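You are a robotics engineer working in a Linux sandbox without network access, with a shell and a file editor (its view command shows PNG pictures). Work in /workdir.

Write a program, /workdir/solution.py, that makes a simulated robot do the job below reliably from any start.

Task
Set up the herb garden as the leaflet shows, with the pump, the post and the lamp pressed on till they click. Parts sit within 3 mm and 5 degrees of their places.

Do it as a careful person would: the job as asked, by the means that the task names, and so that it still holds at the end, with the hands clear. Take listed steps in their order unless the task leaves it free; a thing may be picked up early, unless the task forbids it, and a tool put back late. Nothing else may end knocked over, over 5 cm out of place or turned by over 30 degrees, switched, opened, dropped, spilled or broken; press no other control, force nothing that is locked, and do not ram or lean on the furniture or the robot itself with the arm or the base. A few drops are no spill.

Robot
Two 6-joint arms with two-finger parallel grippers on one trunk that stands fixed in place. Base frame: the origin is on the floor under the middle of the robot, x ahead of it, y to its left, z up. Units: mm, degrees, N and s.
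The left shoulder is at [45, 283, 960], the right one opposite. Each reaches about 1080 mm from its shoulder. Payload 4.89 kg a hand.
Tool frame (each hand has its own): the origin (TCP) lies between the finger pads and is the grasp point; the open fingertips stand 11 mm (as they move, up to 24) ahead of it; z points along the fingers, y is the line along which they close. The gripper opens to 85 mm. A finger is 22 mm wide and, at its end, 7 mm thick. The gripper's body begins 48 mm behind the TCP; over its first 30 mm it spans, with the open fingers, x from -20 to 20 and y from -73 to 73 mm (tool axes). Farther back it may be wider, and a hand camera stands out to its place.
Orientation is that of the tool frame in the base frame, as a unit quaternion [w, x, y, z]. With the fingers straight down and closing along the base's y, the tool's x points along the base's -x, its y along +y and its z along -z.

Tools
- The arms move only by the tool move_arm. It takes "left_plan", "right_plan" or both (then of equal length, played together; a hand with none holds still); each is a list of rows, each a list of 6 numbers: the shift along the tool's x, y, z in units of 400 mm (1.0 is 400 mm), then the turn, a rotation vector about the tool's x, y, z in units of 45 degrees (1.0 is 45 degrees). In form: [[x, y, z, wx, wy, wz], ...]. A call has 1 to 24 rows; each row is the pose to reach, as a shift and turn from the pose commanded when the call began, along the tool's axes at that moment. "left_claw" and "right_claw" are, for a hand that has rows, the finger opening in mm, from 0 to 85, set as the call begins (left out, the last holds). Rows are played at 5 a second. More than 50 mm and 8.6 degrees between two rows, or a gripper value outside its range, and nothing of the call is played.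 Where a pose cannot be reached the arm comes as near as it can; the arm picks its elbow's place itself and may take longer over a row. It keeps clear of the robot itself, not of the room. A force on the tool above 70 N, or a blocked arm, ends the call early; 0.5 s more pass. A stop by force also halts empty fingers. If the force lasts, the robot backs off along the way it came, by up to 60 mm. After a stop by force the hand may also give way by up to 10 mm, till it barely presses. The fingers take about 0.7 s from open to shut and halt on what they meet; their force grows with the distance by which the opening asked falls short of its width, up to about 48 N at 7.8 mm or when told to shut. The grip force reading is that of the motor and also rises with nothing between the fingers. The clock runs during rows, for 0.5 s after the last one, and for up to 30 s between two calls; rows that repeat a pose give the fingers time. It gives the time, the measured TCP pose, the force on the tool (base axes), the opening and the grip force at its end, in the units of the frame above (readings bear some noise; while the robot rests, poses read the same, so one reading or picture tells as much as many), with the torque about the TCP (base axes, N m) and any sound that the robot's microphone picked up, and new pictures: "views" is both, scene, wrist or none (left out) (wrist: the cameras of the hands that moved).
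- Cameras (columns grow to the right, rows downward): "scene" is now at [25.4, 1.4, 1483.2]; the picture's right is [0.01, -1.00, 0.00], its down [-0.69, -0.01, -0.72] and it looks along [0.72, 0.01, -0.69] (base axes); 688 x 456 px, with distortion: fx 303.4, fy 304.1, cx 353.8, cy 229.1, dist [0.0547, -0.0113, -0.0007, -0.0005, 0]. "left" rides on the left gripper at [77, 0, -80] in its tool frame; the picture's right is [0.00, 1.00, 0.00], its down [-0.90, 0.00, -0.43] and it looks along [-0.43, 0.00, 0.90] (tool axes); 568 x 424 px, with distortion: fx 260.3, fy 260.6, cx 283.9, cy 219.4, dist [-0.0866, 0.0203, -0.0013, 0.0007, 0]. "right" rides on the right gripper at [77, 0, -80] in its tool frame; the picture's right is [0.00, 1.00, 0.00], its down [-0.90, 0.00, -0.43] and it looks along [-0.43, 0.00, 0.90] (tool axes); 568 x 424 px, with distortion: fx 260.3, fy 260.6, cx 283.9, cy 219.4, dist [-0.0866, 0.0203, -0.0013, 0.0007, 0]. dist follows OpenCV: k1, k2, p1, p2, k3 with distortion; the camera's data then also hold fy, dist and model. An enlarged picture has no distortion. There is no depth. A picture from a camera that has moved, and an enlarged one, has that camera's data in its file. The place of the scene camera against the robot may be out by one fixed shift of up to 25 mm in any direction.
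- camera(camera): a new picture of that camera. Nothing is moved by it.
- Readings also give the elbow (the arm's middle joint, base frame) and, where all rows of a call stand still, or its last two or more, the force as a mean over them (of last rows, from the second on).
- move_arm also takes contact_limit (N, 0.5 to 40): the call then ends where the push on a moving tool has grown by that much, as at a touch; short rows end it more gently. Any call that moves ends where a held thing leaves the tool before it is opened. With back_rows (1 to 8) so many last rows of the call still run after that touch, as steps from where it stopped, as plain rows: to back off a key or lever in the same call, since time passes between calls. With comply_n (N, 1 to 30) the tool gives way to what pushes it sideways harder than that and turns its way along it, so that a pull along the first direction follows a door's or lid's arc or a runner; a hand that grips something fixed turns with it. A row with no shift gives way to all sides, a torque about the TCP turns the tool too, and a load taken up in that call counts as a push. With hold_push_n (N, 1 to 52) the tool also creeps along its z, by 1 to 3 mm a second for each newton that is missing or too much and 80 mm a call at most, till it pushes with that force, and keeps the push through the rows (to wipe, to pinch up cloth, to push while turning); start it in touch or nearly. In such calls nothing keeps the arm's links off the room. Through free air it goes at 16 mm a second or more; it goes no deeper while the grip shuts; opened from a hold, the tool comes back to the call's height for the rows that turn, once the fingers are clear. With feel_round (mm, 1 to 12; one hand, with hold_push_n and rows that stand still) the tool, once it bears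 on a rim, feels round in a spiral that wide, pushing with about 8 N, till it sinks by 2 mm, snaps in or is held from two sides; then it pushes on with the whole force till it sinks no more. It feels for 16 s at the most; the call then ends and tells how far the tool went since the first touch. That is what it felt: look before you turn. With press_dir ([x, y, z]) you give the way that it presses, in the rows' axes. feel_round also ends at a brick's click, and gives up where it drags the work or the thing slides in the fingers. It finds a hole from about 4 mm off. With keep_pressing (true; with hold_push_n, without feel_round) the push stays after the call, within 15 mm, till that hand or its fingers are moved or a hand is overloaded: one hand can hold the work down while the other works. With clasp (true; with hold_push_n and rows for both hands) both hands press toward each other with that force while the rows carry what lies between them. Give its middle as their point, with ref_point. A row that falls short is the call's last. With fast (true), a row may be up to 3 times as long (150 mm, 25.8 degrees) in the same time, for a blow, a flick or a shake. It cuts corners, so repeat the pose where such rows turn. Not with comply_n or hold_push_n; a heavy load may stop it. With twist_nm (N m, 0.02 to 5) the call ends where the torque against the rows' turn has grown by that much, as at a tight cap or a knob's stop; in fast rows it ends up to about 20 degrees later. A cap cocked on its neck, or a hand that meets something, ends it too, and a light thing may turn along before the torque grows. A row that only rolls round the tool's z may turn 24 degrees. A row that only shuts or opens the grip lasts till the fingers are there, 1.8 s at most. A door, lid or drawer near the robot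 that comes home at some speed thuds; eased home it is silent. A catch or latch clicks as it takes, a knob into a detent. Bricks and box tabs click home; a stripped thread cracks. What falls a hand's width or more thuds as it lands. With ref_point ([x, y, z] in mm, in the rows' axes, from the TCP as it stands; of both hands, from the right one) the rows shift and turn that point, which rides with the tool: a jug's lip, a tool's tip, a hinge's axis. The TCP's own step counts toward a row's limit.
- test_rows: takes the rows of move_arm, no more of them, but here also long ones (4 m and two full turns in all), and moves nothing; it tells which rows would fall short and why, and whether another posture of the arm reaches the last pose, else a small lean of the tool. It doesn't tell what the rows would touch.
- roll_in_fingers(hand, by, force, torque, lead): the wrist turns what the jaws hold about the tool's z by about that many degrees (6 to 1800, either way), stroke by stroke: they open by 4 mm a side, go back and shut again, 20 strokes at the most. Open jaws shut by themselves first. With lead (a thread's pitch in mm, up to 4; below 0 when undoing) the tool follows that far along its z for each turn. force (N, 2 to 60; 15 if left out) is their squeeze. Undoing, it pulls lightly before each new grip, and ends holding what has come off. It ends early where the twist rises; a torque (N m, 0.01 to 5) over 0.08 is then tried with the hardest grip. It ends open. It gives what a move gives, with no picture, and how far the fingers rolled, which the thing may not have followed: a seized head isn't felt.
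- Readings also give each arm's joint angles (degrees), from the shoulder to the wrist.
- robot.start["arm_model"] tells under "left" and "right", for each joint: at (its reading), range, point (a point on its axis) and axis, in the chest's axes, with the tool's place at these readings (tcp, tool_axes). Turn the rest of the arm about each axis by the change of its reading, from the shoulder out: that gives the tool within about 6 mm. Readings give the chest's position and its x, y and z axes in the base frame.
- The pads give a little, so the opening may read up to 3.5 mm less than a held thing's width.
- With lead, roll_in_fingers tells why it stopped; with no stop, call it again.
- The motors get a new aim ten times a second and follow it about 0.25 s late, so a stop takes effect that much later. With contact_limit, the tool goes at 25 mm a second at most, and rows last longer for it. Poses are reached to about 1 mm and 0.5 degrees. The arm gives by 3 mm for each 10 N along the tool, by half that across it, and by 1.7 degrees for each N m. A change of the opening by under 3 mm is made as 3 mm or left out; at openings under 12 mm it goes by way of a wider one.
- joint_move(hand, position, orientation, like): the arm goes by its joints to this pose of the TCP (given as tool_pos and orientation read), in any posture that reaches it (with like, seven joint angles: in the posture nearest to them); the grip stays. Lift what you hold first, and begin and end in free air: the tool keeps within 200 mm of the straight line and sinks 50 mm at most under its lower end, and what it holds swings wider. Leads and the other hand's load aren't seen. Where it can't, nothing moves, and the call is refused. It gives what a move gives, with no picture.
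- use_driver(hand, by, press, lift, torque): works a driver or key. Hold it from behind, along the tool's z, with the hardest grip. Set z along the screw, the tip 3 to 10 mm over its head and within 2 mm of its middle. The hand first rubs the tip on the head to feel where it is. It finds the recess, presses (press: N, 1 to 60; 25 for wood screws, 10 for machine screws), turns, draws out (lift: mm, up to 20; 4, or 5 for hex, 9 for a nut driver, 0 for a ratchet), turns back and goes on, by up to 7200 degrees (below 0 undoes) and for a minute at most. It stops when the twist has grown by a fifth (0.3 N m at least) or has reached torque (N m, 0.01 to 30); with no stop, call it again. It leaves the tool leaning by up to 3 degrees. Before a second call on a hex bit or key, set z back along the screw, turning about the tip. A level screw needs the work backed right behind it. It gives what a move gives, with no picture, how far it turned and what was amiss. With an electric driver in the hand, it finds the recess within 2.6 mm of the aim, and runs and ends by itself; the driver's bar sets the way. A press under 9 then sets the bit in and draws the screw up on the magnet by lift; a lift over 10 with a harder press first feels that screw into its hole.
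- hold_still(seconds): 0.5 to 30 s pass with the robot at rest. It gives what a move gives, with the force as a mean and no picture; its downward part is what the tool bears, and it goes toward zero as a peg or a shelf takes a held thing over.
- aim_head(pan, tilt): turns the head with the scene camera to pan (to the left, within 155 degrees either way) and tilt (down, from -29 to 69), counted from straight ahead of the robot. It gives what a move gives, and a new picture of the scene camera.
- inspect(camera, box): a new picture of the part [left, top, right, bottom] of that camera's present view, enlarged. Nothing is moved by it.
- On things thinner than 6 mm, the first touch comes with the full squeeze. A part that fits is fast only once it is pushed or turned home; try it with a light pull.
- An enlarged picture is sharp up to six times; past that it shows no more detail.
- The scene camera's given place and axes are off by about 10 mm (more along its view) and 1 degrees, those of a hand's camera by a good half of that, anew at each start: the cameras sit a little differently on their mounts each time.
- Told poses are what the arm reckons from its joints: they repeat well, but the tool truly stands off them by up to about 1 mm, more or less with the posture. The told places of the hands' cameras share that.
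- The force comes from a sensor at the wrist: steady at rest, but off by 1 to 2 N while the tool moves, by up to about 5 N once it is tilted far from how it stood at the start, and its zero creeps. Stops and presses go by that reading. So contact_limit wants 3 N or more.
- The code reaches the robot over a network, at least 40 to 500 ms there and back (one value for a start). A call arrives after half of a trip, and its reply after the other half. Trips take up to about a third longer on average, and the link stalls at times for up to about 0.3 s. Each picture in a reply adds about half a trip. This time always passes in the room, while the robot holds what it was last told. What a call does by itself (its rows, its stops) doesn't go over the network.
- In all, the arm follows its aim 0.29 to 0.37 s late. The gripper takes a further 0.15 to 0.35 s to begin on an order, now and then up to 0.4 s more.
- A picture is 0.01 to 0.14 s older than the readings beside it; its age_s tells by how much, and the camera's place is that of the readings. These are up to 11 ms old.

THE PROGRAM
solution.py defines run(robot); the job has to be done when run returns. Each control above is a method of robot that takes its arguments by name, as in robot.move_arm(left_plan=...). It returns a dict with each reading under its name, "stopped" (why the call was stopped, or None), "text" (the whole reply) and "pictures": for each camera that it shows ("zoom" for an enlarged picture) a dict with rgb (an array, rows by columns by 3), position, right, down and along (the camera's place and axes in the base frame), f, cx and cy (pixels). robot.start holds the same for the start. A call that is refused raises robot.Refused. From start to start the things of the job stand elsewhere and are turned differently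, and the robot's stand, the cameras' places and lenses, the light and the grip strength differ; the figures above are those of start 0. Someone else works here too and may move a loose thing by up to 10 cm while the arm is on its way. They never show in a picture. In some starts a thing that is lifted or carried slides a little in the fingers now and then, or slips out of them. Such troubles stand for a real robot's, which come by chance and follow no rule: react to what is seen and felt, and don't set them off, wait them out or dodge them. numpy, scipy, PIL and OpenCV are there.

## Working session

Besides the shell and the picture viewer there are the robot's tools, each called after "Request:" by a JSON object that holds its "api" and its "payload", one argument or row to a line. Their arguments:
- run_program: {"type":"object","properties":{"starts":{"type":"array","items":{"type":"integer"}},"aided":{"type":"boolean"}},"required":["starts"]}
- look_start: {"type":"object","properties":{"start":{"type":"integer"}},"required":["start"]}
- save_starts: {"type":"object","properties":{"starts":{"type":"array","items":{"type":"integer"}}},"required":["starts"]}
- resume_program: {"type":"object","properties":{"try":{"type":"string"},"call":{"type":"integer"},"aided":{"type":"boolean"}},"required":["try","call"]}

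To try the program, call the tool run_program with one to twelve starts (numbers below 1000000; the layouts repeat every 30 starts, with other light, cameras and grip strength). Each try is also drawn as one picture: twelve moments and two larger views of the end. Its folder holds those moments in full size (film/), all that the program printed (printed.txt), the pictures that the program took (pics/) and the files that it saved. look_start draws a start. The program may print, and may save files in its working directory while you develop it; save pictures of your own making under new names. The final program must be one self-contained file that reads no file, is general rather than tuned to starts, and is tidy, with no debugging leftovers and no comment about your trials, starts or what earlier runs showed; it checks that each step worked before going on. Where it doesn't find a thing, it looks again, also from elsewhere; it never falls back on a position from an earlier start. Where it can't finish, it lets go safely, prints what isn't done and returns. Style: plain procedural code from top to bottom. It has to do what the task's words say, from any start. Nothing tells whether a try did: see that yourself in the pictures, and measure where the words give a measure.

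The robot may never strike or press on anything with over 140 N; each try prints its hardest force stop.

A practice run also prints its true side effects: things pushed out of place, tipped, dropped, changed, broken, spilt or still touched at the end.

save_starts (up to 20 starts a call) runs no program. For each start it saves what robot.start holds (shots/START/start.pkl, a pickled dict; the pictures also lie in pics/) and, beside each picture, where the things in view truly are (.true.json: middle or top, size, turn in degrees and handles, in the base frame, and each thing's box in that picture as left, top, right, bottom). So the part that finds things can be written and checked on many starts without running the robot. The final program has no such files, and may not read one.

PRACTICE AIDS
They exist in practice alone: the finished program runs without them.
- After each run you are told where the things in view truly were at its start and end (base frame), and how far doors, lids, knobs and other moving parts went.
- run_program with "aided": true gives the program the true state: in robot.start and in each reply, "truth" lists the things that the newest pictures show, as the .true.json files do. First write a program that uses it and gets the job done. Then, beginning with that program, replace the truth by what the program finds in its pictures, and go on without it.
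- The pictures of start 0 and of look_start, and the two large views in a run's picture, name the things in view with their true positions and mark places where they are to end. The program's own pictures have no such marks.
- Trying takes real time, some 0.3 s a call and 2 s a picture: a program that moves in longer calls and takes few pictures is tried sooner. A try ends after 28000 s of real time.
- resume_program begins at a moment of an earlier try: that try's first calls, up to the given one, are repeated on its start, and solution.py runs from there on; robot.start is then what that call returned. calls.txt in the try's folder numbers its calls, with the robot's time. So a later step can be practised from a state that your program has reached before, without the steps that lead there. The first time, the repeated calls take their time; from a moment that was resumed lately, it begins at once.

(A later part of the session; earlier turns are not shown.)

```bash
cd /workdir && cat src/f_hold.py src/g_see.py
```

```text
# ---------------------------------------------------------------- choosing holds

SQUEEZE = {'green': 4, 'yellow': 4, 'plug': 5.5, 'dome': 4.5, 'cap': 6}     # all else is held with full force
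# Heights on a round part: of the fingertips in a hold from the top (and their rise with its slant), of a hold from the side.
GRIP = {'green': (47.5, 4, 20), 'yellow': (47.5, 4, 20), 'plug': (48, 4, 22), 'dome': (8, 6, 12), 'cap': (16, 7, 0),
        'pump': (49, 4, 17)}
# How far over its place a part is lined up, and how far it then sinks before it meets its seat.
HOVER = {'green': 58, 'yellow': 58, 'plug': 63, 'dome': 20, 'cap': 20, 'pump': 22, 'deck': 22, 'post': 43, 'lamp': 28, 'tank': 12}


def holds(kind, way='top'):
    """All holds on a thing from its top, side or foot: tool poses in its frame, widths, and how awkward they are."""
    slants = (0, 12, -12, 24, -24, 36, -36)
    if kind in PROFILE:
        tips, rise, waist = GRIP[kind]
        radii, heights = np.transpose(PROFILE[kind])
        if way == 'top':
            width = 2 * np.interp(tips + 5, heights, radii)
            rows = [((0, 0, tips + rise * np.tan(np.radians(abs(s)))), 0, width, yaw, s, 0) for s in slants for yaw in range(0, 360, 15)]
        elif way == 'side':
            width = 2 * np.interp(waist + 8, heights, radii)
            rows = [((0, 0, waist), min(width / 2 - 4, 9) - abs(s) / 6, width, yaw, s, side)
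                    for s in slants for side in (90, -90) for yaw in range(0, 360, 10)]
        else:
            width = 2 * np.interp(10, heights, radii)
            rows = [((0, 0, 11 if kind == 'cap' else 14), 0, width, yaw, s, 180) for s in slants for yaw in range(0, 360, 15)]
    else:
        pinches = {'tank': [((0, 77.5, -15), 12, 31, 0)],
                   'deck': [((0, -26, 10), 6, 12, 90), ((0, -26, 10), 6, 38, 0)],
                   'post': [((0, 0, 188), 12, 12, 0), ((0, 0, 188), 12, 20, 90)],
                   'lamp': [((0, y, -8), 9, 32, 90) for y in (76, 52)]}[kind]
        rows = [(point, depth - abs(s) / 8, width, yaw + flip, s, 0) for point, depth, width, yaw in pinches
                for flip in (0, 180) for s in slants]
    tools = np.array([pose(point) @ pointing_down(yaw, slant + base) @ shift(0, 0, depth - fingertip(width))
                      for point, depth, width, yaw, slant, base in rows])
    awkward = np.array([abs(row[4]) for row in rows], float)
    if kind == 'lamp':
        awkward += 14 * (tools[:, 1, 0] < 0) + np.array([6 * (row[0][1] < 70) for row in rows])
    return tools, np.array([row[2] for row in rows], float), awkward


def symmetries(kind):
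    """The turns of a thing about its own axis that make no difference."""
    return np.array([turn('z', yaw) for yaw in range(0, 360, 15 if kind in PROFILE else 180 if kind == 'post' else 360)])


def raised(poses, height):
    lifted = np.array(poses)
    lifted[..., 2, 3] += height
    return lifted


def backed(poses, distance):
    """Tool poses drawn back from a hold: as nearly upward as the jaws allow."""
    jaws = poses[..., :3, 1]
    result = np.array(poses)
    result[..., :3, 3] += distance * unit(UP - jaws * jaws[..., 2:])
    return result


def room_at(hand, poses, width, spread, solids, floor=0):
    """Clearance, up to 8 mm, of a hand on its way down to each pose; -50 where it cannot get there."""
    room = np.where(reachable(hand, poses, 4) & reachable(hand, backed(poses, 65), 0), 8., -50)
    for distance, grip in [(0, width), (0, width + spread)] + [(d, width + spread) for d in (6, 20, 40, 65)]:
        live = room > -12
        if live.any():
            gap = clearance(hand, backed(poses[live], max(distance, floor)), gripper_balls(grip), solids)
            room[live] = np.minimum(room[live], gap + 6 * (distance + floor == 0))
    return room


def view_of(target, poses, solids):
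    """How clear, up to 15 mm, the camera's line of sight to a target is from each tool pose."""
    eyes = (poses @ DRAWN_MOUNT)[:, :3, 3]
    return gaps(target + unit(eyes - target)[:, None] * np.arange(30, 150, 8)[:, None], solids).min(1).clip(0, 15)


def least_strain(hand, kind, places, tools, awkward):
    """For each place of a thing, the awkwardness of the easiest of some holds that reaches it."""
    options = (symmetries(kind)[:, None] @ tools).reshape(-1, 4, 4)
    poses = (raised(places, HOVER[kind] + 25)[:, None] @ options).reshape(-1, 4, 4)
    possible = reachable(hand, poses, 8, 165).reshape(len(places), -1)
    return np.where(possible, np.resize(awkward, len(options)), 99).min(1)


def placeable(hand, kind, place, tools, widths):
    """For each hold, the clearance with which the hand can best put the thing in its place."""
    if kind in PROFILE and len(tools) > 24:
        return np.repeat(placeable(hand, kind, place, tools[::24], widths[::24]), 24)
    return np.array([placings(hand, kind, place, hold, width)[1].max() for hold, width in zip(tools, widths)])


def placings(hand, kind, place, hold, width):
    """The tool poses that put a held thing in its place, and the clearance of each."""
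    poses = place @ symmetries(kind) @ hold
    room = room_at(hand, poses, width, 8, obstacles(known(kind, fitted=False)), 12)
    return poses, np.where(reachable(hand, raised(poses, HOVER[kind] + 20), 3), room, -50)


def way_up(T):
    return 'top' if T[2, 2] > .8 else 'foot' if T[2, 2] < -.8 else 'side'


def hold_options(hand, thing, place=None):
    """Holds on a thing where it lies, with their widths, finger spreads and merits."""
    kind, T, way = thing['kind'], thing['pose'], way_up(thing['pose'])
    tools, widths, awkward = holds(kind, way)
    poses = T @ tools
    lean = angle_between(poses[:, :3, 2], -UP)
    merit = -.1 * np.maximum(awkward, lean) - .003 * np.abs(wrist_spin(hand, poses)) - 100 * (lean > 42)
    if way == 'side':
        merit -= 1.5 * (tools[:, 2, 0] > 0)
    if place is not None and way == 'top':
        merit += np.minimum(placeable(hand, kind, place, tools, widths) - 5, 0) * 2
    solids, rooms = obstacles([thing]), np.full((2, len(tools)), -50.)
    merit += .1 * (view_of(middle_of(kind, T), backed(poses, 55), solids) - 15) * (kind in PROFILE)
    for width in set(widths):
        rows = (widths == width) & (merit > -60)
        for k, spread in enumerate((16, 8)):
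            rooms[k, rows] = room_at(hand, poses[rows], width, spread, solids) - 2 * k if rows.any() else 0
    return tools, widths, np.array([16, 8])[rooms.argmax(0)], merit + rooms.max(0)

# ---------------------------------------------------------------- keeping track of the things

COUNT = {'pump': 1, 'cap': 1, 'green': 3, 'yellow': 2, 'plug': 5, 'dome': 5}
AREA = {'right': ((570, -620), (1100, 60)), 'left': ((570, -60), (1100, 620)), 'middle': ((620, -200), (1050, 280))}
CLOSE = (12, 8, 5, 3, 2, 1.5)       # pixels within which edges are sought, round by round


def calibrate(hand):
    """Find the camera's place on the hand against the bright table, and return that picture."""
    for x, y, lean in ((660, 130, -14), (720, 250, -14), (760, 330, -5)):
        travel(hand, shift(x, y * SIDE[hand], 1040) @ pointing_down(0, lean), 85)
        picture = snap(hand, apply(tool(hand), (0, 0, -5)), 150, fingers=True)
        if match_fingers(picture) > .8:
            return blanked(picture, finger_bodies(tool(hand), 85))
    raise RuntimeError('the %s camera does not show its fingers clearly' % hand)


def overview(hand):
    """Pictures of a hand's half of the table; the last one looks toward the leaflet."""
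    if hand == 'right':
        middle, views = (810, -255, 750), [(0, 12, 470), (65, 5, 460), (0, -6, 430), (-65, 5, 460)]
    else:
        middle, views = (800, 370, 750), [(0, 12, 450), (60, 5, 430), (-60, 5, 430)]
    pictures = []
    for target, yaw, lean, distance in [(middle, *view) for view in views] + [((980, 40, 830), -20 * SIDE[hand], 35, 520)]:
        travel(hand, aimed(target, distance, pointing_down(yaw, lean)), 85)
        pictures.append(snap(hand, target, 1.45 * distance))
    return pictures


def list_parts(pictures, kind, low, high):
    """Renew the list of loose round parts of a kind in an area."""
    forget([t for t in known(kind, fitted=False) if (np.abs(middle_of(kind, t['pose'])[:2] * 2 - low - high) < np.subtract(high, low)).all()])
    for T, score in find_round(pictures, kind, low, high, max(COUNT[kind] - len(known(kind)), 1)):
        others = [box for thing in known(*PROFILE) for box in solids_of(thing['kind'], thing['pose'])]
        if score > .5 and len(known(kind)) < COUNT[kind] and gaps(middle_of(kind, T)[None], others)[0] > 2:
            note(kind, T)


def find_large(pictures, kind, low, high):
    """Renew the pose of the tank, deck, lamp, rack or card; tells whether it was seen clearly."""
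    T, score = find_lamp(pictures, low, high) if kind == 'lamp' else find_flat(pictures, kind, low, high)
    forget(known(kind))
    note(kind, T, kind == 'tank')
    return score > .4


def survey():
    note('corner', shift(600, -550, TABLE))
    park('left')
    edge = calibrate('right')
    right = overview('right')
    park('right')
    calibrate('left')
    left = overview('left')
    learn_colours(right)
    learn_colours(left)
    where('corner')[:] = find_corner(right + [edge])
    note('leaflet', find_leaflet([right[-1], left[-1]], (900, -250), (1300, 350))[0])
    for kind, hand, pictures, area in (('tank', 'left', right + left, AREA['middle']), ('rack', 'right', right, ((650, -430), (950, -130))),
                                       ('card', 'left', left, ((650, 200), (950, 560))), ('deck', 'left', left, ((600, 150), (950, 560))),
                                       ('lamp', 'left', left, ((720, 150), (1080, 580)))):
        find_large(pictures, kind, *area)
    note('post', where('rack') @ shift(0, 90, -13))
    right = [without(p, known('tank', 'leaflet', 'post')) for p in right]
    for kind in COUNT:
        list_parts(right, kind, *AREA['right'])


def make_way(hand):
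    """Park the other hand, so that this one has the table to itself."""
    if norm(tool(OTHER[hand])[:3, 3] - rest_of(OTHER[hand])[:3, 3]) > 20:
        park(OTHER[hand])


def search(hand, kind, spot):
    """Look for loose things of a kind: around a spot, then around the garden, then all over the table."""
    make_way(hand)
    for centre in (spot[:2], where('tank')[:2, 3]):
        pictures = look(hand, np.r_[centre, 770], 330, 520, 3)
        pictures = [without(p, known('leaflet', 'post') + known(*PROFILE, fitted=True)) for p in pictures]
        if pictures and seen_in(pictures, kind, centre - 160, centre + 160):
            return
    for side in (hand, OTHER[hand]):
        make_way(side)
        if seen_in([without(p, known('tank', 'leaflet', 'post')) for p in overview(side)], kind, *AREA[side]):
            return
    raise RuntimeError('no loose %s is to be seen' % kind)


def seen_in(pictures, kind, low, high):
    """Renew what is known of a kind in an area; tells whether a loose one was found there."""
    if kind in PROFILE:
        before = known(kind)
        list_parts(pictures, kind, low, high)
        return any(all(thing is not old for old in before) for thing in known(kind))
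    if find_large(pictures, kind, low, high):
        return True
    forget(known(kind))
    return False


def fit_loose(pictures, thing):
    """Fit the pose of a loose thing to close pictures; tells whether it is clearly there."""
    kind, T = thing['kind'], thing['pose']
    if kind in PROFILE:
        pictures = [unhidden(p, thing) for p in pictures]
        starts = [T]
        if way_up(T) == 'side':
            middle = pose(middle_of(kind, T))
            starts += [middle @ turn('z', 180) @ inv(middle) @ T, T @ shift(0, 0, size_of(kind)[1]) @ turn('x', 180)]
        T = max((settle(pictures, kind, start, CLOSE) for start in starts), key=lambda U: belief(pictures, kind, U))
        clear = belief(pictures, kind, T) > .55 and norm(middle_of(kind, T) - middle_of(kind, thing['pose'])) < 6
    else:
        slack = {'deck': (FREE, FREE, 2, 1, 1, FREE), 'lamp': [FREE] * 3 + [8] * 3, 'post': (4, 4, 1, .5, .5, 4)}[kind]
        T, score = best_fit(pictures, kind, [T], slack, CLOSE)
        clear = score > .45
    if clear:
        thing['pose'] = T
    return clear


def move_garden(name, T):
    change = T @ inv(where(name))
    for thing in known(fitted=True):
        thing['pose'] = change @ thing['pose']


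def fit_garden(pictures):
    """Fit the garden's pose to pictures of it; tells whether it is clearly there."""
    name = 'deck' if known('deck', fitted=True) else 'tank'
    pictures = [without(p, known('green', 'yellow', 'plug', 'dome', 'cap', fitted=True)) for p in pictures]
    T, score = best_fit([without(p, known('post')) for p in pictures], name, [where(name)], LEVELLED, CLOSE)
    if score > .45:
        move_garden(name, T)
        if known('post', fitted=True):
            where('post')[:] = refine(pictures, where('post'), outline_of('post'), (.3, .3, .3, .3, .3, .2), CLOSE[2:])
        elif known('cap', fitted=True):
            where('tank')[:] = refine(pictures, where('tank'), outline_of('socket'), (.5, .5, .05, .01, .01, .01), CLOSE[2:])
    return score > .45


def follow_garden(picture, kind):
    """Correct the place of a held thing by what shows next to it; tells whether the garden is where it was."""
    if kind not in ('pump', 'deck', 'lamp'):
        return fit_garden([picture])
    name, feature = ('post', 'post') if kind == 'lamp' else ('tank', 'seat' if kind == 'pump' else 'tank')
    T, score = best_fit([picture], feature, [where(name)], (.5, .5, .03, .01, .01, .01), CLOSE[2:])
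    if score > .4 and kind != 'deck':
        move_garden(name, T)
    return score > .25


def measure_garden(hand):
    """Take a good look at the garden with the hand that is to work on it, and find it anew if it has been moved."""
    make_way(hand)
    name = 'deck' if known('deck', fitted=True) else 'tank'
    for distance in (300, 380, 450):
        centre = where(name)[:3, 3]
        pictures = look(hand, centre, distance, 1.4 * distance, 2)
        if pictures and fit_garden(pictures):
            return
        if pictures:
            T, score = find_flat(pictures, name, centre[:2] - 160, centre[:2] + 160, centre[2])
            if score > .45:
                move_garden(name, T)
    raise RuntimeError('the tank is not to be seen')


def fit_load(picture):
    """Check the pose of a held thing in the fingers, and fit it anew where it has clearly slid."""
    load = HELD[picture['hand']]
    pads = shift(0, 0, fingertip(opening(picture['hand'])) - 7)
    outline = moved(outline_of(load['kind']), inv(pads) @ load['pose'])

    def fitted(start, slack, reaches):
        T = refine([picture], picture['tool'] @ pads @ start, outline, slack, reaches)
        return support([picture], T, outline), T

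    score, T = fitted(np.eye(4), (.12, .05, .08, .04, .12, .04), CLOSE[2:])
    starts = [shift(x, 0, z) @ turn('y', pitch) for x, z, pitch in grid((-4, 0, 4), (0, 4), (-8, 0, 8))]
    others = [fitted(start, (2, .2, 1.5, .2, 3, .2), CLOSE) for start in (starts if score < .55 else [np.eye(4)])]
    score, T = max([(score + .1, T)] + others, key=lambda fit: fit[0])
    if score > .35:
        load['pose'] = inv(picture['tool']) @ T @ inv(pads) @ load['pose']
    return score
```

```bash
cd /workdir && cat src/h_do.py src/i_run.py
```

```text
# ---------------------------------------------------------------- handling

CLICKS = ('pump', 'post', 'lamp')
# How far over its place a thing that has found its opening may first bear, and the pushes that send it home.
SEAT = {'pump': 6.8, 'post': 12, 'lamp': 12, 'cap': 9, 'plug': 12}
PUSHES = {'pump': (22, 28, 35, 44), 'post': (22, 28, 35, 44), 'lamp': (18, 26, 34, 44), 'deck': (6,), 'cap': (14, 24, 36),
          'plug': (16, 26, 38), 'dome': (3, 6, 12)}


def clasp(hand, kind, T, width):
    """Shut the fingers on a thing that stands at T; tells whether they have it."""
    ask = width - SQUEEZE[kind] if kind in SQUEEZE else 0
    set_grip(hand, ask)
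    least = max(ask + .6, width - 6)
    if least < opening(hand) < width + 4:
        H = inv(tool(hand)) @ T
        H[1, 3] -= apply(H, apply(inv(H), (0, 0, fingertip(width) - 7)) * (0, 0, 1))[1] * (kind in PROFILE)
        HELD[hand] = {'kind': kind, 'pose': H, 'width': width, 'least': least}
    return hand in HELD


def release(hand, rise=55):
    """Open the fingers a little and draw them up. Returns the pose at which the thing was let go."""
    load = HELD.pop(hand)
    T = tool(hand) @ load['pose']
    set_grip(hand, load['width'] + 10)
    slide(hand, backed(tool(hand), rise), 12)
    return T


def choose(things, place):
    """The hand and the thing that are easiest to begin with."""
    best = (-np.inf,)
    for thing in things:
        near = 'left' if thing['pose'][1, 3] > 60 else 'right'
        for hand in (near, OTHER[near]):
            merit = hold_options(hand, thing, place)[3].max() - 3 * (way_up(thing['pose']) != 'top') - 4 * (hand != near)
            best = max(best, (merit, hand, thing), key=lambda option: option[0])
            if merit > 0:
                break
        if best[0] > 6:
            break
    return best[1:]


def pick(hand, thing, place):
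    """Take a thing up, after a last look at it from just above."""
    kind = thing['kind']
    make_way(hand)
    pictures = []
    if kind in ('deck', 'lamp') or way_up(thing['pose']) != 'top':
        span = 200 if kind in PROFILE else 380
        pictures = look(hand, middle_of(kind, thing['pose']), span / 3 + 170, span, 2)
        if not (pictures and fit_loose(pictures, thing)):
            return False
    tools, widths, spreads, merits = hold_options(hand, thing, place)
    k = merits.argmax()
    if merits[k] < -25:
        raise RuntimeError('there is no room to take the %s' % kind)
    travel(hand, backed(thing['pose'] @ tools[k], 55), widths[k] + spreads[k])
    if not fit_loose(pictures + [snap(hand, apply(thing['pose'], (0, 0, 190 * (kind == 'post'))) if kind not in PROFILE
                                      else middle_of(kind, thing['pose']), 200)], thing):
        return False
    goal = thing['pose'] @ tools[k]
    slide(hand, backed(goal, 32))
    slide(hand, goal, 4, contact_limit=6)
    if difference(tool(hand), goal)[0] > 4 or not clasp(hand, kind, thing['pose'], widths[k]):
        set_grip(hand, widths[k] + spreads[k])
        slide(hand, backed(tool(hand), 55), 12)
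        return False
    forget([thing])
    slide(hand, raised(tool(hand), 50 if kind == 'post' else 30), 6)
    return True


def press(hand, force, **options):
    down = tool(hand)[:3, :3].T @ -UP
    act('move_arm', **{hand + '_plan': [[0] * 6] * 7}, hold_push_n=force, press_dir=down.tolist(), **options)
    check_grip(hand)


def clicked():
    return any('snap' in sound or 'click' in sound for sound in NOW['sounds'])


def line_up(hand, kind, hole):
    """Bring the held thing just over its place by what the hand's camera shows. Returns the tool's pose for the place."""
    load = HELD[hand]
    fit_load(snap(hand, apply(tool(hand), middle_of(kind, load['pose'])), 150 if kind in PROFILE else 400))
    poses, room = placings(hand, kind, place_of(kind, hole), inv(load['pose']), load['width'])
    spins = wrist_spin(hand, np.vstack([poses, [tool(hand)]]))
    view = view_of(place_of(kind, hole)[:3, 3], raised(poses, HOVER[kind]), obstacles()) * (kind == 'pump')
    k = np.argmax(np.minimum(room, 6) + .15 * view - .004 * np.abs(spins[:-1] - spins[-1]) - .03 * np.maximum(np.abs(spins[:-1]) - 130, 0))
    if room[k] < -20:
        raise RuntimeError('the %s hand cannot bring the %s to its place' % (hand, kind))

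    def goal():
        return place_of(kind, hole) @ symmetries(kind)[k] @ inv(load['pose'])

    for height in (HOVER[kind] + 20, HOVER[kind]):
        for _ in range(2):
            travel(hand, raised(goal(), height)) if height > HOVER[kind] else slide(hand, raised(goal(), height))
            picture = snap(hand, apply(place_of(kind, hole), (0, 0, HOVER[kind])), 230 if kind in PROFILE else 400)
            fit_load(picture)
            if follow_garden(without_load(picture), kind) or height == HOVER[kind]:
                break
            measure_garden(hand)
    slide(hand, raised(goal(), HOVER[kind] - 4))
    return goal()


def insert(hand, kind, hole):
    """Lower the held thing into its place; what clicks is pressed until it does."""
    make_way(hand)
    for attempt in range(3):
        goal = line_up(hand, kind, hole)
        NOW['sounds'].clear()
        slide(hand, raised(goal, {'green': 2, 'yellow': 2, 'plug': 8}.get(kind, -2)), 2.5, contact_limit=4)
        if (tool(hand) - goal)[2, 3] > SEAT.get(kind, 4.5) and (attempt or kind not in ('green', 'yellow', 'plug')):
            press(hand, 9, feel_round=3 + attempt)
        if (tool(hand) - goal)[2, 3] < SEAT.get(kind, 4.5) + 1:
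            for force in PUSHES[kind] if kind in CLICKS + ('deck',) else ():
                if not clicked():
                    press(hand, force)
            return
        slide(hand, raised(tool(hand), (goal - tool(hand))[2, 3] + HOVER[kind] + 10), 8)
    raise RuntimeError('the %s does not go into its place' % kind)


def tamp(hand, kind, hole):
    """Press on the top of a thing with the shut fingers, harder and harder until it is home. Returns how high it still stands."""
    top = apply(place_of(kind, hole), {'post': (0, 0, 200), 'lamp': (0, 80, -1.5)}.get(kind) or (0, 0, size_of(kind)[1]))
    balls = gripper_balls(0)
    lows = balls[:, :3] @ tool(hand)[:3, :3].T - balls[:, 3:] * UP
    tip = lows[lows[:, 2] < lows[:, 2].min() + 1].mean(0)
    goal = pose(top - tip, tool(hand)[:3, :3])
    slide(hand, raised(goal, 32), 10, grip=0)
    slide(hand, raised(goal, 14), 6, contact_limit=4)
    slide(hand, raised(goal, -3), 1.8, contact_limit=3)
    for force in PUSHES[kind]:
        press(hand, force)
        height = (tool(hand) - goal)[2, 3]
        if clicked() or (height < 1.8 and kind not in CLICKS):
            break
    slide(hand, raised(goal, 45), 10)
    return height


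def place_of(kind, hole):
    if kind == 'lamp':
        return where('post') @ pose(np.subtract(PLACE['lamp'], PLACE['post']))
    if hole is None:
        return where('tank') @ pose(PLACE[kind])
    return where('deck') @ shift(*hole, -SUNK[kind])


def hand_over(giver, place):
    """Pass a part that is held by its side or foot to the other hand, which takes it by its top."""
    taker, load = OTHER[giver], HELD[giver]
    kind = load['kind']
    fit_load(snap(giver, apply(tool(giver), middle_of(kind, load['pose'])), 150))
    shown, hold, width = meeting(giver, place)
    travel(giver, shown @ inv(load['pose']))
    for distance in (70, 35):
        T = tool(giver) @ load['pose']
        approach = T @ shift(0, 0, distance) @ hold
        travel(taker, T @ shift(0, 0, 110) @ hold, width + 14) if distance == 70 else None
        slide(taker, approach)
        picture = blanked(snap(taker, middle_of(kind, T), 150), finger_bodies(tool(giver), opening(giver)))
        seen = refine([picture], T, outline_of(kind), (3, 3, 2, 2, 2, FIXED), (16,) + CLOSE)
        load['pose'] = inv(tool(giver)) @ seen
        check_grip(giver)
    slide(taker, seen @ hold, 4, contact_limit=6)
    if difference(tool(taker), seen @ hold)[0] > 4 or not clasp(taker, kind, seen, width):
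        set_grip(taker, width + 14)
        slide(taker, seen @ shift(0, 0, 110) @ hold, 12)
        raise RuntimeError('the %s hand does not get hold of the %s' % (taker, kind))
    del HELD[giver]
    set_grip(giver, load['width'] + 16)
    slide(giver, tool(giver) @ shift(0, 0, -110), 12)
    return taker


def meeting(giver, place):
    """Where to show the held part, and the other hand's hold on it, so that the two hands stay well apart."""
    taker, load = OTHER[giver], HELD[giver]
    kind, giving = load['kind'], inv(load['pose'])
    tools, widths, awkward = holds(kind)
    mine, theirs = gripper_balls(load['width'] + 12), gripper_balls(widths[0] + 14)
    apart = np.array([(norm(apply(hold, theirs[:, :3])[:, None] - apply(giving, mine[:, :3]), axis=2) - theirs[:, 3:] - mine[:, 3]).min()
                      for hold in tools])
    ease = np.minimum(apart, 12) - .15 * awkward + 2 * np.minimum(placeable(taker, kind, place, tools, widths) - 5, 0)
    spots = grid((620, 700, 780), (-200, -100, 0, 100), (930, 1000))
    turns = [pointing_down(SIDE[taker] * yaw, lean) @ turn('z', spin) for yaw in (50, 70, 90) for lean in (40, 55, 70, 85) for spin in range(0, 360, 30)]
    poses = np.array([pose(spot) @ A for spot in spots for A in turns])
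    poses = poses[reachable(giver, poses, 20, 150) & reachable(giver, poses @ shift(0, 0, -110), 5)]
    poses = poses[clearance(giver, poses, mine, obstacles() + [CLUTTER]) > 25]
    best = (-np.inf,)
    for k in np.argsort(-ease)[:16]:
        near, far = (poses @ load['pose'] @ shift(0, 0, distance) @ tools[k] for distance in (0, 110))
        merit = ease[k] - .1 * np.maximum(angle_between(near[:, :3, 2], -UP), angle_between(poses[:, :3, 2], -UP))
        merit -= .02 * poses[:, 2, 3] + .01 * np.abs(wrist_spin(taker, near)) + .005 * np.abs(wrist_spin(giver, poses))
        merit += .1 * np.minimum(SIDE[giver] * near[:, 1, 2] * 100 - 50, 0) - .004 * np.abs(poses[:, 0, 3] - 760)
        merit -= 100 * ~(reachable(taker, near, 20, 150) & reachable(taker, far, 5, 160))
        merit -= 100 * (clearance(taker, near, theirs, obstacles() + [CLUTTER]) < 25)
        best = max(best, (merit.max(), poses[merit.argmax()] @ load['pose'], tools[k], widths[k]), key=lambda option: option[0])
    if best[0] < -100:
        raise RuntimeError('the hands cannot meet')
    return best[1:]

# ---------------------------------------------------------------- bringing the tank within reach

def strain_at(places, usable):
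    """For tank poses, how awkward the hands' poses will be when they fit the parts."""
    strains = [least_strain(hand, kind, places @ pose(PLACE[kind]), *usable[kind]) - free
               for hand, kind, free in (('left', 'deck', 24), ('right', 'post', 24), ('left', 'lamp', 26))]
    tools, _, awkward = holds('green')
    strains += [least_strain(hand, 'pump', places @ pose(PLACE['pump']), tools[::24], awkward[::24]) - 12 for hand in SIDE]
    holes = [least_strain('right', 'green', places @ shift(*hole, -44), tools[::24], awkward[::24]) for hole in HOLES + [FILL_HOLE]]
    return np.maximum(strains + [np.max(holes, 0) - 24], 0).sum(0)


def tank_path(goal):
    start = where('tank')
    angle = yaw_of(inv(start) @ goal)
    return np.array([flat(start[:3, 3] + k * (goal - start)[:3, 3], yaw_of(start) + k * angle) for k in np.linspace(0, 1, 9)])


def tank_hold(goal):
    """The easiest hold by the socket that carries the tank to goal: awkwardness, hand, hold and width."""
    best, path = (99,), tank_path(goal)
    for hand in SIDE:
        solids = obstacles(known('tank'))
        for hold, width, awkward in zip(*holds('tank')):
            poses = path @ hold
            if awkward < best[0] and np.abs(np.diff(wrist_spin(hand, poses))).max() < 90 \
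                    and room_at(hand, poses, width, 16, solids).min() > 5:
                best = (awkward, hand, hold, width)
    return best


def better_place():
    """The nearest free place for the tank from which all parts can be fitted with ease, or None if it may stay."""
    usable = {}
    for hand, kind in (('left', 'deck'), ('right', 'post'), ('left', 'lamp')):
        merits = hold_options(hand, known(kind)[0])[3]
        tools, _, awkward = holds(kind)
        usable[kind] = tools[merits > merits.max() - 9], awkward[merits > merits.max() - 9]
    start = where('tank')
    moves = grid(range(-240, 61, 20), range(-140, 141, 20), range(-60, 61, 15))
    costs = 8 + .06 * norm(moves[:, :2], axis=1) + .2 * np.abs(moves[:, 2])
    solids = obstacles(known('tank'))[1:] + [solid(where('corner'), (-490, 0, 0), (500, 3000, 3000))]
    balls = balls_of('tank', np.eye(4))[:, :3]
    room = min(gaps(apply(start, balls), solids).min() - 5, 15)
    least, best = strain_at(start[None], usable)[0], None
    for (x, y, angle), cost in zip(moves[np.argsort(costs)], np.sort(costs)):
        goal = shift(x, y, 0) @ start @ turn('z', angle)
        if cost < least and gaps(apply(goal, balls), solids).min() > 26:
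            cost += strain_at(goal[None], usable)[0]
            if cost < least and min(gaps(apply(T, balls), solids).min() for T in raised(tank_path(goal), 8)) > room:
                cost += .2 * tank_hold(goal)[0] + 1000 * (tank_hold(goal)[0] > 36)
                least, best = min((least, best), (cost, goal), key=lambda option: option[0])
    return best


def shift_tank():
    """Carry the empty tank a little way, just clear of the table, if the arms cannot serve it where it stands."""
    goal = better_place()
    if goal is None:
        return
    _, hand, hold, width = tank_hold(goal)
    measure_garden(hand)
    travel(hand, backed(where('tank') @ hold, 55), width + 16)
    fit_garden([snap(hand, apply(where('tank'), SOCKET), 300)])
    slide(hand, where('tank') @ hold, 4, contact_limit=6)
    if difference(tool(hand), where('tank') @ hold)[0] < 4 and clasp(hand, 'tank', where('tank'), width):
        slide(hand, raised(tool(hand), 14), 3)
        slide(hand, raised(goal @ hold, 12), 8)
        slide(hand, raised(goal @ hold, -3), 2)
        move_garden('tank', release(hand))
        where('tank')[:] = flat((*where('tank')[:2, 3], LEVEL['tank']), yaw_of(where('tank')))
    else:
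        slide(hand, backed(tool(hand), 55), 12, grip=width + 16)
    measure_garden(hand)


# ---------------------------------------------------------------- the job

STEPS = ([('pump', None), ('deck', None)] + list(zip(['green'] * 3 + ['yellow'] * 2, HOLES)) + [('plug', hole) for hole in HOLES]
         + [('dome', hole) for hole in HOLES] + [('cap', FILL_HOLE), ('post', None), ('lamp', None)])


def sits(hand, kind, hole):
    """Look whether a thing that has been let go sits in its place. Returns its pose, or None."""
    shown = {'plug': 54, 'post': 36}.get(kind, SUNK.get(kind, -999))

    def outline(eye):
        rows = outline_of(kind)(eye)
        return rows[rows[:, 2] >= shown - .1]

    place = place_of(kind, hole)
    target = apply(place, (0, 0, 170 if kind == 'post' else max(shown, 0)))
    for close in (True, False)[kind in ('deck', 'lamp'):]:
        pictures = [snap(hand, target, 200)] if close else look(hand, target, 260, 200 if kind in PROFILE else 380, 2)
        if pictures:
            slack = (1, 1, 1, .5, .5, FIXED if kind in PROFILE else 1)
            T = max((refine(pictures, raised(place, z), outline, slack, CLOSE[1:]) for z in range(0, int(SEAT.get(kind, 4)), 4)),
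                    key=lambda U: support(pictures, U, outline))
            off = apply(T @ inv(place), target) - target
            if support(pictures, T, outline) > .45 and norm(off[:2]) < 3 and difference(T, place)[1] < 4 and -3 < off[2] < SEAT.get(kind, 3):
                return T
    return None


def set_down(hand):
    """Put what a hand holds on a free spot of the table."""
    load = HELD[hand]
    here = tool(hand)
    poses = np.array([shift(x - here[0, 3], y - here[1, 3], 0) @ here for x, y in grid(range(680, 1000, 20), range(-500, 500, 20))])
    balls = np.vstack([gripper_balls(85), load_balls(hand)])
    poses = raised(poses, TABLE - (apply(here, balls[:, :3])[:, 2] - balls[:, 3]).min())
    room = np.minimum(clearance(hand, poses, balls, surroundings(hand)[1:]), 30) - .02 * norm(poses[:, :3, 3] - here[:3, 3], axis=1)
    goal = poses[np.argmax(room - 100 * ~(reachable(hand, poses, 5) & reachable(hand, raised(poses, 100), 5)))]
    travel(hand, raised(goal, 100))
    slide(hand, raised(goal, -4), 3, contact_limit=4)
    note(load['kind'], release(hand))


def fit(kind, hole):
    """One step of the leaflet: fetch a thing, put it in its place and see that it sits there."""
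    hand = 'left' if kind in ('deck', 'lamp') else 'right'
    spot = None
    for _ in range(6):
        try:
            if spot is not None or not known(kind, fitted=False):
                search(hand, kind, tool(hand)[:3, 3] if spot is None else spot)
            hand, thing = choose(known(kind, fitted=False), place_of(kind, hole))
            spot = middle_of(kind, thing['pose'])
            if kind in ('deck', 'lamp'):
                measure_garden(hand)
            if not pick(hand, thing, place_of(kind, hole)):
                continue
            spot = None
            if way_up(thing['pose']) != 'top':
                hand = hand_over(hand, place_of(kind, hole))
            insert(hand, kind, hole)
            thing = note(kind, release(hand))
            T = place_of(kind, hole) if kind in CLICKS and clicked() else sits(hand, kind, hole)
            if T is not None and kind in ('plug', 'dome', 'cap') + CLICKS * (not clicked()):
                tamp(hand, kind, hole)
            if T is not None:
                thing.update(pose=T if kind == 'deck' else place_of(kind, hole), fitted=True)
                return
            spot = middle_of(kind, thing['pose'])
        except RuntimeError as trouble:
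            print('Trying again, as', trouble)
            spot = tool(hand)[:3, 3]
            for holder in list(HELD):
                set_down(holder)
    raise RuntimeError('the %s could not be fitted' % kind)


def run(robot):
    NOW.update(robot.start, robot=robot, sounds=[])
    MOUNT.update(left=DRAWN_MOUNT, right=DRAWN_MOUNT)
    done = 0
    try:
        survey()
        shift_tank()
        for kind, hole in STEPS:
            fit(kind, hole)
            done += 1
        print('The herb garden is set up.')
    except (RuntimeError, robot.Refused) as trouble:
        print('Stopped, as %s. Not fitted: %s.' % (trouble, ', '.join(kind for kind, _ in STEPS[done:])))
    for hand in SIDE:
        park(hand)
```

```bash
cd /workdir && cat dev/rec.py dev/lib.py dev/ed.py dev.sh build.sh resume.sh tr.sh draw.sh sheet.sh; ls runs dev
```

```text
import pickle, time as _time, traceback
from PIL import Image
np.set_printoptions(precision=1, suppress=True, linewidth=200)
class Rec:
    def __init__(s, robot):
        s.r = robot; s.start = robot.start; s.Refused = robot.Refused; s.n = globals().get('FIRST', 0); s.last = dict(robot.start)
        s.keep('start', {}, robot.start)
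    def keep(s, name, kw, r):
        d = {k: v for k, v in r.items() if k not in('pictures',)}
        d['pictures'] = {c: {a: b for a, b in p.items() if a != 'rgb'} for c, p in (r.get('pictures') or {}).items()}
        for c, p in (r.get('pictures') or {}).items():
            fn = f'p{s.n:03d}_{c}.png'; d['pictures'][c]['file'] = fn
            Image.fromarray(p['rgb']).save(fn, compress_level=1)
        d['state'] = {k: v for k, v in {**s.last, **d}.items() if k.startswith(('left_', 'right_')) or k == 'time'}
        d['first'] = globals().get('FIRST', 0); d['mem'] = (MOUNT, WOOD, THINGS, HELD)
        with open('log.pkl', 'ab') as f: pickle.dump((name, kw, d), f)
        if r.get('stopped') or r.get('heard'): say('  !', name, 'stopped=%s' % str(r.get('stopped'))[11:60], [s.last.get(h + '_tool_pos') and np.array(r[h + '_tool_pos']) for h in SIDE if h + '_plan' in kw], 'heard=%s' % r.get('heard'))
        s.n += 1
    def __getattr__(s, name):
        f = getattr(s.r, name)
        def g(**kw):
            if s.n > LIMIT[0] or sum(TROUBLE) > LIMIT[1]: raise SystemError('dev stop')
            r = f(**kw); s.keep(name, kw, r)
            s.last.update({k: v for k, v in r.items() if k != 'pictures'})
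            return r
        return g
DEPTH = [0]; LIMIT = [1100, 4]; TROUBLE = []
def say(*a):
    with open('trace.txt', 'a') as f: print('%3d %4.0f' % (getattr(NOW.get('robot'), 'n', 0), NOW.get('time', 0)), ' ' * DEPTH[0] + ' '.join(map(str, a)), file=f)
def brief(v):
    if isinstance(v, np.ndarray) and v.shape == (4, 4): return '<%.1f %.1f %.1f y%.1f t%.1f>' % (*v[:3, 3], yaw_of(v), angle_between(v[:3, 2], UP))
    if isinstance(v, dict): return 'pic' if 'rgb' in v else v['kind'] + brief(v['pose'])
    if isinstance(v, (list, tuple)): return '[' + ' '.join(map(brief, v[:4])) + ']'
    if isinstance(v, (float, np.floating)): return '%.2f' % v
    return '' if callable(v) else str(v)
def traced(name, enter=True, extra=None):
    f = globals()[name]
    def g(*a, **k):
        if name == 'fit': TROUBLE.clear()
        if name == 'search': TROUBLE.append(1)
        if enter: say(name, *map(brief, a))
        DEPTH[0] += 1
        try: r = f(*a, **k)
        finally: DEPTH[0] -= 1
        if r is not None or extra: say('=' + name, brief(r), extra(*a) if extra else '')
        return r
    globals()[name] = g
def vec(D): return np.r_[D[:3,3],Rotation.from_matrix(D[:3,:3]).as_rotvec(degrees=True)]
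def state(hand, *a): return '%s F%s w%.1f g%.0f' % (brief(tool(hand)), np.array(NOW[hand + '_wrist_force']), opening(hand), NOW[hand + '_gripper_force'])
LAST = {}
def keeping(name):
    f = globals()[name]
    def g(*a, **k):
        LAST[name] = f(*a, **k); return LAST[name]
    globals()[name] = g
for _n in ('support', 'belief', 'best_fit', 'refine'): keeping(_n)
for _n in ('fit', 'search', 'pick', 'hand_over', 'insert', 'measure_garden', 'set_down', 'shift_tank'): traced(_n)
for _n in ('choose', 'better_place', 'meeting', 'match_fingers', 'line_up'): traced(_n, False)
for _n in ('clasp', 'press', 'release', 'tamp'): traced(_n, False, state)
traced('find_large', False, lambda p, k, *a: '%s %s' % (k, brief(LAST['best_fit'])))
traced('list_parts', False, lambda p, k, *a: brief(known(k, fitted=False)))
traced('fit_loose', False, lambda p, t: '%s s%.2f b%.2f' % (brief(t), LAST['support'], LAST.get('belief', 0)))
traced('fit_garden', False, lambda *a: brief(LAST['best_fit']))
_fg = follow_garden
def follow_garden(p, k):
    r = _fg(p, k)
    if k in ('pump', 'deck', 'lamp'): say('=follow', r, brief(LAST['best_fit']))
    return r
traced('fit_load', False, lambda p: brief(HELD[p['hand']]))
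keeping('sits')
traced('sits', False, lambda h, k, hole: 's%.2f %s' % (LAST['support'], vec(inv(place_of(k, hole)) @ (LAST['refine'] if LAST['sits'] is None else LAST['sits']))))
_run = run
def run(robot):
    try: _run(Rec(robot))
    except Exception: say(traceback.format_exc()); print(traceback.format_exc()[-200:])
    print('cpu %.0f' % _time.process_time())
import sys,glob,pickle,os,time; sys.path.insert(0,'/workdir/dev')
from PIL import Image
from mont import mont
for f in sorted(glob.glob('/workdir/src/*.py')): exec(compile(open(f).read(),f,'exec'))
np.set_printoptions(precision=2,suppress=True,linewidth=170)
def log(run):
    out=[]
    with open(run+'/log.pkl','rb') as f:
        while True:
            try: out.append(pickle.load(f))
            except EOFError: return [out[0]]*out[0][2].get('first',0)+out
def pic(run,L,i):
    n,kw,d=L[i]; p=dict(d['pictures']['zoom']); p['rgb']=np.array(Image.open(run+'/'+p['file']))
    q=prepared(kw['camera'],p); q['call']=i; q['state']=d['state']; return q
def pics(run):
    L=log(run); return [pic(run,L,i) for i,(n,kw,d) in enumerate(L) if n=='inspect' and kw['camera']!='scene']
def truths(run):
    seen={}
    for n,kw,d in log(run):
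        for t in d.get('truth') or []: seen[(t['name'],tuple(t['centre']))]=t
    return list(seen.values())
def u8(p): return np.clip(p['rgb'],0,255).astype('u1')
def dots(im,p,P,col=(255,0,255),k=1):
    for u,v in (project(p,P)+.5)*k-.5:
        if abs(u)<1e4 and abs(v)<1e4: cv2.circle(im,(int(u*8),int(v*8)),5,col,-1,cv2.LINE_AA,3)
    return im
RUNS={s:'/workdir/runs/%03d_start%d'%(14 if s==0 else 15 if s<=10 else 16 if s<=20 else 17,s) for s in range(30)}
TR=pickle.load(open('/workdir/dev/truth.pkl','rb'))
def tr(s,name): return [t for t in TR[s] if name in t['name']]
def vec(D): return np.r_[D[:3,3],Rotation.from_matrix(D[:3,:3]).as_rotvec(degrees=True)]
def mv(h): return vec(inv(DRAWN_MOUNT)@MOUNT[h])
def plane(p,T,w,h,res=2,g=20):
    u,v=np.meshgrid(np.arange(-w*res,w*res+1)/res,-np.arange(-h*res,h*res+1)/res)
    im=np.nan_to_num(sample(p['rgb'],project(p,apply(T,np.stack([u,v,0*u],-1))))).astype('u1'); o=im.copy()
    if not g: return im
    for a in range(-(w//g)*g,w+1,g):
        cv2.line(o,(int((a+w)*res),0),(int((a+w)*res),9999),(255,0,255) if a==0 else (0,255,255),1); cv2.putText(im,str(a),(int((a+w)*res)+1,10),0,.33,(255,0,0))
    for a in range(-(h//g)*g,h+1,g):
        cv2.line(o,(0,int((h-a)*res)),(9999,int((h-a)*res)),(255,0,255) if a==0 else (0,255,255),1); cv2.putText(im,str(a),(0,int((h-a)*res)-1),0,.33,(255,0,0))
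    return (.7*im+.3*o).astype('u1')
def tri(obs):
    M=0;b=0
    for p,uv in obs:
        C=camera(p); d=unit(C[:3,:3]@np.r_[(np.array(uv)-p['centre'])/p['f'],1]); N=np.eye(3)-np.outer(d,d); M=M+N; b=b+N@C[:3,3]
    return np.linalg.solve(M,b)
def onz(p,uv,z):
    C=camera(p); d=C[:3,:3]@np.r_[(np.array(uv)-p['centre'])/p['f'],1]; return C[:3,3]+d*(z-C[2,3])/d[2]
def calib(s,P): match_fingers(P[0]); match_fingers(P[9])
def u8(p): return np.clip(np.nan_to_num(p['rgb'],nan=128),0,255).astype('u1')
def survey(s):
    P=pics(RUNS[s]); calib(s,P)
    return [p if i in(0,9) else blanked(p,finger_bodies(p['tool'],85)) for i,p in enumerate(P)]

def overlay(p,kind,T,span=110,size=220,extra=()):
    c=project(p,middle_of(kind,T)); k=size/(span*p['f']/norm(camera(p)[:3,3]-T[:3,3]))
    M=np.array([[k,0,size/2-k*c[0]],[0,k,size/2-k*c[1]]]); im=cv2.warpAffine(u8(p),M,(size,size),flags=cv2.INTER_CUBIC)
    for kind,T,col in [(kind,T,(255,0,255))]+list(extra):
        rows=outline_of(kind)(apply(inv(T),camera(p)[:3,3]))
        for u,v in project(p,apply(T,rows[:,:3]))@M[:,:2].T+M[:,2]:
            if abs(u)<1e4 and abs(v)<1e4: cv2.circle(im,(int(u*8),int(v*8)),5,col,-1,cv2.LINE_AA,3)
    return im

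def restore(L,i):
    d=L[i][2]; m,w,t,h=d['mem']; MOUNT.update(m); WOOD.update(w); THINGS[:]=t; HELD.clear(); HELD.update(h); NOW.update(d['state'])
def shot(run,L,i):
    restore(L,i); p=pic(run,L,i); h=p['hand']; return blanked(p,finger_bodies(tool(h),opening(h)))
def setup(s):
    W,Pa=pickle.load(open('/workdir/dev/w%d.pkl'%s,'rb')); THINGS[:]=[{'kind':k,'pose':T,'fitted':k=='tank'} for k,T in W.items()]+Pa
    for h in SIDE: NOW[h+'_tool_pos']=[490,340*SIDE[h],1090]; NOW[h+'_orientation']=[0,0,1,0]; NOW[h+'_opening']=85
def sheet(run,calls,cols=3,scale=.75,out='/workdir/v/a.png'):
    fs=[f for c in calls for f in sorted(glob.glob('%s/p%03d_*.png'%(run,c)))]
    save([cv2.putText(np.array(Image.open(f).convert('RGB')),os.path.basename(f)[1:4],(5,25),0,.8,(255,0,0),2) for f in fs],cols,scale,out)
def save(ims,cols=3,scale=1,out='/workdir/v/a.png'):
    if os.path.exists(out): os.remove(out)
    h=max(i.shape[0] for i in ims); w=max(i.shape[1] for i in ims); M=np.zeros((-(-len(ims)//cols)*h,cols*w,3),'u1')
    for k,i in enumerate(ims): M[k//cols*h:k//cols*h+i.shape[0],k%cols*w:k%cols*w+i.shape[1]]=i
    Image.fromarray(cv2.resize(M,None,fx=scale,fy=scale,interpolation=cv2.INTER_AREA)).save(out)
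def drawn(run,L,i,after=True):
    restore(L,i); p=pic(run,L,i); im=u8(p); im=(255*(im/255.)**.7).astype('u1'); h=p['hand']; restore(L,min(i+after,len(L)-1))
    items=[(t['kind'],t['pose'],(255,0,255)) for t in THINGS if t['kind'] not in('corner','leaflet','card','rack')]
    if h in HELD: items.append((HELD[h]['kind'],p['tool']@HELD[h]['pose'],(0,255,0)))
    for kind,T,col in items:
        rows=outline_of(kind)(apply(inv(T),camera(p)[:3,3])); P=apply(T,rows[:,:3]); dots(im,p,P[apply(inv(camera(p)),P)[:,2]>10],col)
    return cv2.putText(im,str(i),(5,25),0,.8,(255,0,0),2)
def sub(f,a,b):
    import glob
    f=glob.glob('/workdir/src/'+f+'*')[0] if '/' not in f else f
    s=open(f).read(); assert s.count(a)==1,(f,s.count(a),a); open(f,'w').write(s.replace(a,b))
def redo(f,name,text):
    import glob,re
    f=glob.glob('/workdir/src/'+f+'*')[0]; s=open(f).read()
    m=re.search(r'^def %s\(.*?(?=\n\n\n|\n*\Z)'%name,s,re.S|re.M); assert m,name
    open(f,'w').write(s[:m.start()]+text.strip('\n')+s[m.end():])
#!/bin/bash
cd /workdir; ./build.sh src/*.py dev/rec.py "$@"
#!/bin/bash
# ./build.sh files... -> solution.py
cd /workdir; cat "$@" > solution.py; python3 -m py_compile solution.py
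#!/bin/bash
# resume.sh run call [extra files]
cd /workdir; r=$1; c=$2; shift 2
python3 - <<P
exec(open('/workdir/dev/lib.py').read())
import base64
L=log('/workdir/runs/$r'); first=0; d=L[min($c-first+1,len(L)-1)][2]
lens={h:{k:v for k,v in p.items() if k in('f','cx','cy')} for h,p in log(sorted(glob.glob('/workdir/runs/*_'+'$r'.split('_')[1]+'/p000_left.png'))[-1][:-14])[0][2]['pictures'].items()}
open('/workdir/dev/mem.py','w').write('''
import base64
def survey():
    (m, w, t, h), lens, state = pickle.loads(base64.b64decode(%r))
    MOUNT.update(m); WOOD.update(w); THINGS[:] = t; HELD.update(h)
    for k, v in state.items(): NOW.setdefault(k, v)
    NOW['robot'].start = dict(NOW['robot'].start, pictures={k: dict(p, rgb=np.zeros((424, 568, 3))) for k, p in lens.items()})
    STEPS[:len(known(fitted=True)) - 1] = []
def shift_tank(): pass
FIRST = $c
''' % base64.b64encode(pickle.dumps((d['mem'],lens,L[$c-first][2]['state']))))
P
./dev.sh dev/mem.py "$@"
#!/bin/bash
# tr.sh run from to
awk -v a=$2 -v b=$3 '$1>=a && $1<=b && $1 ~ /^[0-9]+$/' /workdir/runs/$1/trace.txt | cut -c1-${4:-150}
#!/bin/bash
# draw.sh cols scale run:call ...
c=$1; s=$2; shift 2
python3 -c "
exec(open('/workdir/dev/lib.py').read()); ims=[]
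for a in '$*'.split():
    r,cs=a.split(':'); r=sorted(glob.glob('/workdir/runs/'+r))[-1]; L=log(r); ims+=[drawn(r,L,int(c)) for c in cs.split(',')]
save(ims,$c,$s)"
#!/bin/bash
# sheet.sh runprefix cols scale calls...
r=$(ls -d /workdir/runs/$1 | tail -1); c=$2; s=$3; shift 3
python3 -c "exec(open('/workdir/dev/lib.py').read()); sheet('$r',[int(v) for v in '$*'.split()],$c,$s)"
dev:
ba.pkl
base.py
c1.py
cal.py
data.py
e1.py
e2.py
e3.py
e4.py
e5.py
e6.py
e7.py
e8.py
ed.py
geo.py
geo_inc.py
lib.py
mem.py
mont.py
phys.py
rec.py
sol_023.py
src_ctx3
stats.py
t.py
t1.py
t2.py
t3.py
t4.py
t5.py
t6.py
t7.py
truth.pkl
w0.pkl
w1.pkl
w10.pkl
w11.pkl
w12.pkl
w13.pkl
w14.pkl
w15.pkl
w16.pkl
w17.pkl
w18.pkl
w19.pkl
w2.pkl
w20.pkl
w21.pkl
w22.pkl
w23.pkl
w24.pkl
w25.pkl
w26.pkl
w27.pkl
w28.pkl
w29.pkl
w3.pkl
w4.pkl
w5.pkl
w6.pkl
w7.pkl
w8.pkl
w9.pkl
x1.py

runs:
003_start0
004_start0
005_start14
005_start20
005_start6
006_start0
007_start0
008_start0
008_start1
008_start12
008_start23
008_start3
008_start8
009_start0
010_start0
011_start0
012_start0
013_start10
013_start20
014_start0
015_start1
015_start10
015_start2
015_start3
015_start4
015_start5
015_start6
015_start7
015_start8
015_start9
016_start11
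016_start12
016_start13
016_start14
016_start15
016_start16
016_start17
016_start18
016_start19
016_start20
017_start21
017_start22
017_start23
017_start24
017_start25
017_start26
017_start27
017_start28
017_start29
018_start0
019_start0
020_start2
020_start29
020_start5
021_start2
021_start29
022_start2
023_start2
023_start29
023_start9
```

```bash
cd /workdir && export OMP_NUM_THREADS=1 && for r in 023_start29 023_start2 023_start9; do echo == $r; grep -E "fit_load|=clasp" runs/$r/trace.txt | cut -c1-110 | awk '{$2="";print}' | head -0; done; ./tr.sh 023_start29 150 200 140
```

```text
== 023_start29
== 023_start2
== 023_start9
150  294  =release <811.3 151.2 786.0 y41.0 t0.1> <801.7 146.9 907.3 y-154.0 t156.1> F[-0.5  0.1  0.7] w43.6 g0
151  294  =sits <811.2 150.7 781.7 y175.9 t0.2> s0.82 [-0.4  0.4 -0.1 -0.1 -0.1  0. ]
151  294 fit yellow [42.50 -26]
151  294  =choose [right yellow<917.7 -201.1 729.1 y0.0 t0.1>] 
151  294  pick right yellow<917.7 -201.1 729.1 y0.0 t0.1> <726.1 157.2 781.9 y175.9 t0.1>
154  300   =fit_loose True yellow<917.6 -201.5 729.4 y-0.0 t0.1> s0.70 b0.83
157  307   =clasp True <917.5 -201.4 800.8 y-120.2 t179.5> F[-0.2 -0.4  3.2] w33.2 g20
158  309  =pick True 
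158  309  insert right yellow [42.50 -26]
159  309    =fit_load 0.69 yellow<-0.5 -0.3 71.4 y-120.2 t179.6>
162  315    =fit_load 0.68 yellow<-0.5 -0.3 71.4 y-120.2 t179.6>
162  315    =fit_garden True [<768.0 127.5 829.9 y175.8 t0.1> 0.93]
164  317    =fit_load 0.68 yellow<-0.4 -0.3 71.4 y-120.2 t179.6>
164  317    =fit_garden True [<767.8 127.7 830.0 y175.9 t0.1> 0.96]
165  318   =line_up <727.5 156.6 853.4 y-64.3 t179.6> 
169  328  =release <727.1 156.4 783.9 y55.6 t0.3> <727.5 156.9 910.4 y-64.6 t179.4> F[-0.4  0.1 -0.1] w44.4 g0
170  328  =sits <727.1 157.0 782.1 y175.9 t0.1> s0.80 [ 0.1 -0.3  0.1  0.1  0.   0. ]
170  328 fit plug [-85 24]
170  328  =choose [right plug<740.4 -290.8 734.0 y0.0 t0.2>] 
170  328  pick right plug<740.4 -290.8 734.0 y0.0 t0.2> <850.8 97.6 785.8 y175.9 t0.1>
172  334   =fit_loose True plug<740.5 -291.2 734.3 y-0.0 t0.1> s0.93 b0.91
175  340   =clasp True <750.3 -291.0 806.7 y-179.9 t156.1> F[-0.3  0.4  0.5] w20.4 g25
176  343  =pick True 
176  343  insert right plug [-85 24]
177  343    =fit_load 0.94 plug<-34.0 -0.1 69.4 y-179.9 t147.0>
180  349    =fit_load 1.03 plug<-34.1 -0.1 69.4 y-179.9 t147.0>
180  349    =fit_garden True [<767.3 128.0 830.1 y175.9 t0.1> 0.98]
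182  350    =fit_load 1.01 plug<-34.1 -0.1 69.4 y-179.9 t147.0>
182  350    =fit_garden True [<767.4 127.9 830.1 y175.9 t0.1> 0.95]
183  352   =line_up <849.8 88.7 862.7 y86.0 t147.0> 
183  352     ! move_arm stopped=row 8 (right hand): the force on the tool changed [array([849.7,  89.2, 909.6])] heard=None
186  356    =fit_load 1.04 plug<-34.1 -0.1 69.4 y-179.9 t147.0>
188  357    =fit_load 1.05 plug<-34.1 -0.0 69.4 y-179.9 t147.0>
188  357    =fit_garden True [<767.6 128.0 830.2 y175.9 t0.1> 0.98]
190  359    =fit_load 1.06 plug<-34.1 -0.0 69.4 y-179.9 t147.0>
190  359    =fit_garden True [<767.2 128.1 830.2 y175.9 t0.1> 0.93]
191  360   =line_up <849.6 88.8 862.8 y86.0 t147.0> 
191  360     ! move_arm stopped=row 8 (right hand): the force on the tool changed [array([849.3,  88.9, 909.6])] heard=None
193  380   =press None <853.5 89.2 907.7 y88.7 t146.8> F[-2.2 -0.8  8.6] w20.0 g25
195  382    =fit_load 0.84 plug<-34.7 -0.0 68.6 y-179.9 t146.8>
197  383    =fit_load 0.95 plug<-34.7 -0.0 68.6 y-179.9 t146.8>
197  383    =fit_garden True [<768.4 128.6 830.2 y176.0 t0.1> 0.98]
199  385    =fit_load 0.95 plug<-34.7 -0.0 68.6 y-179.9 t146.8>
199  385    =fit_garden True [<768.4 128.5 830.1 y176.0 t0.1> 0.94]
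200  386   =line_up <850.9 90.1 862.4 y86.1 t146.8> 
200  386     ! move_arm stopped=row 8 (right hand): the force on the tool changed [array([850.9,  90.2, 908.1])] heard=None
```

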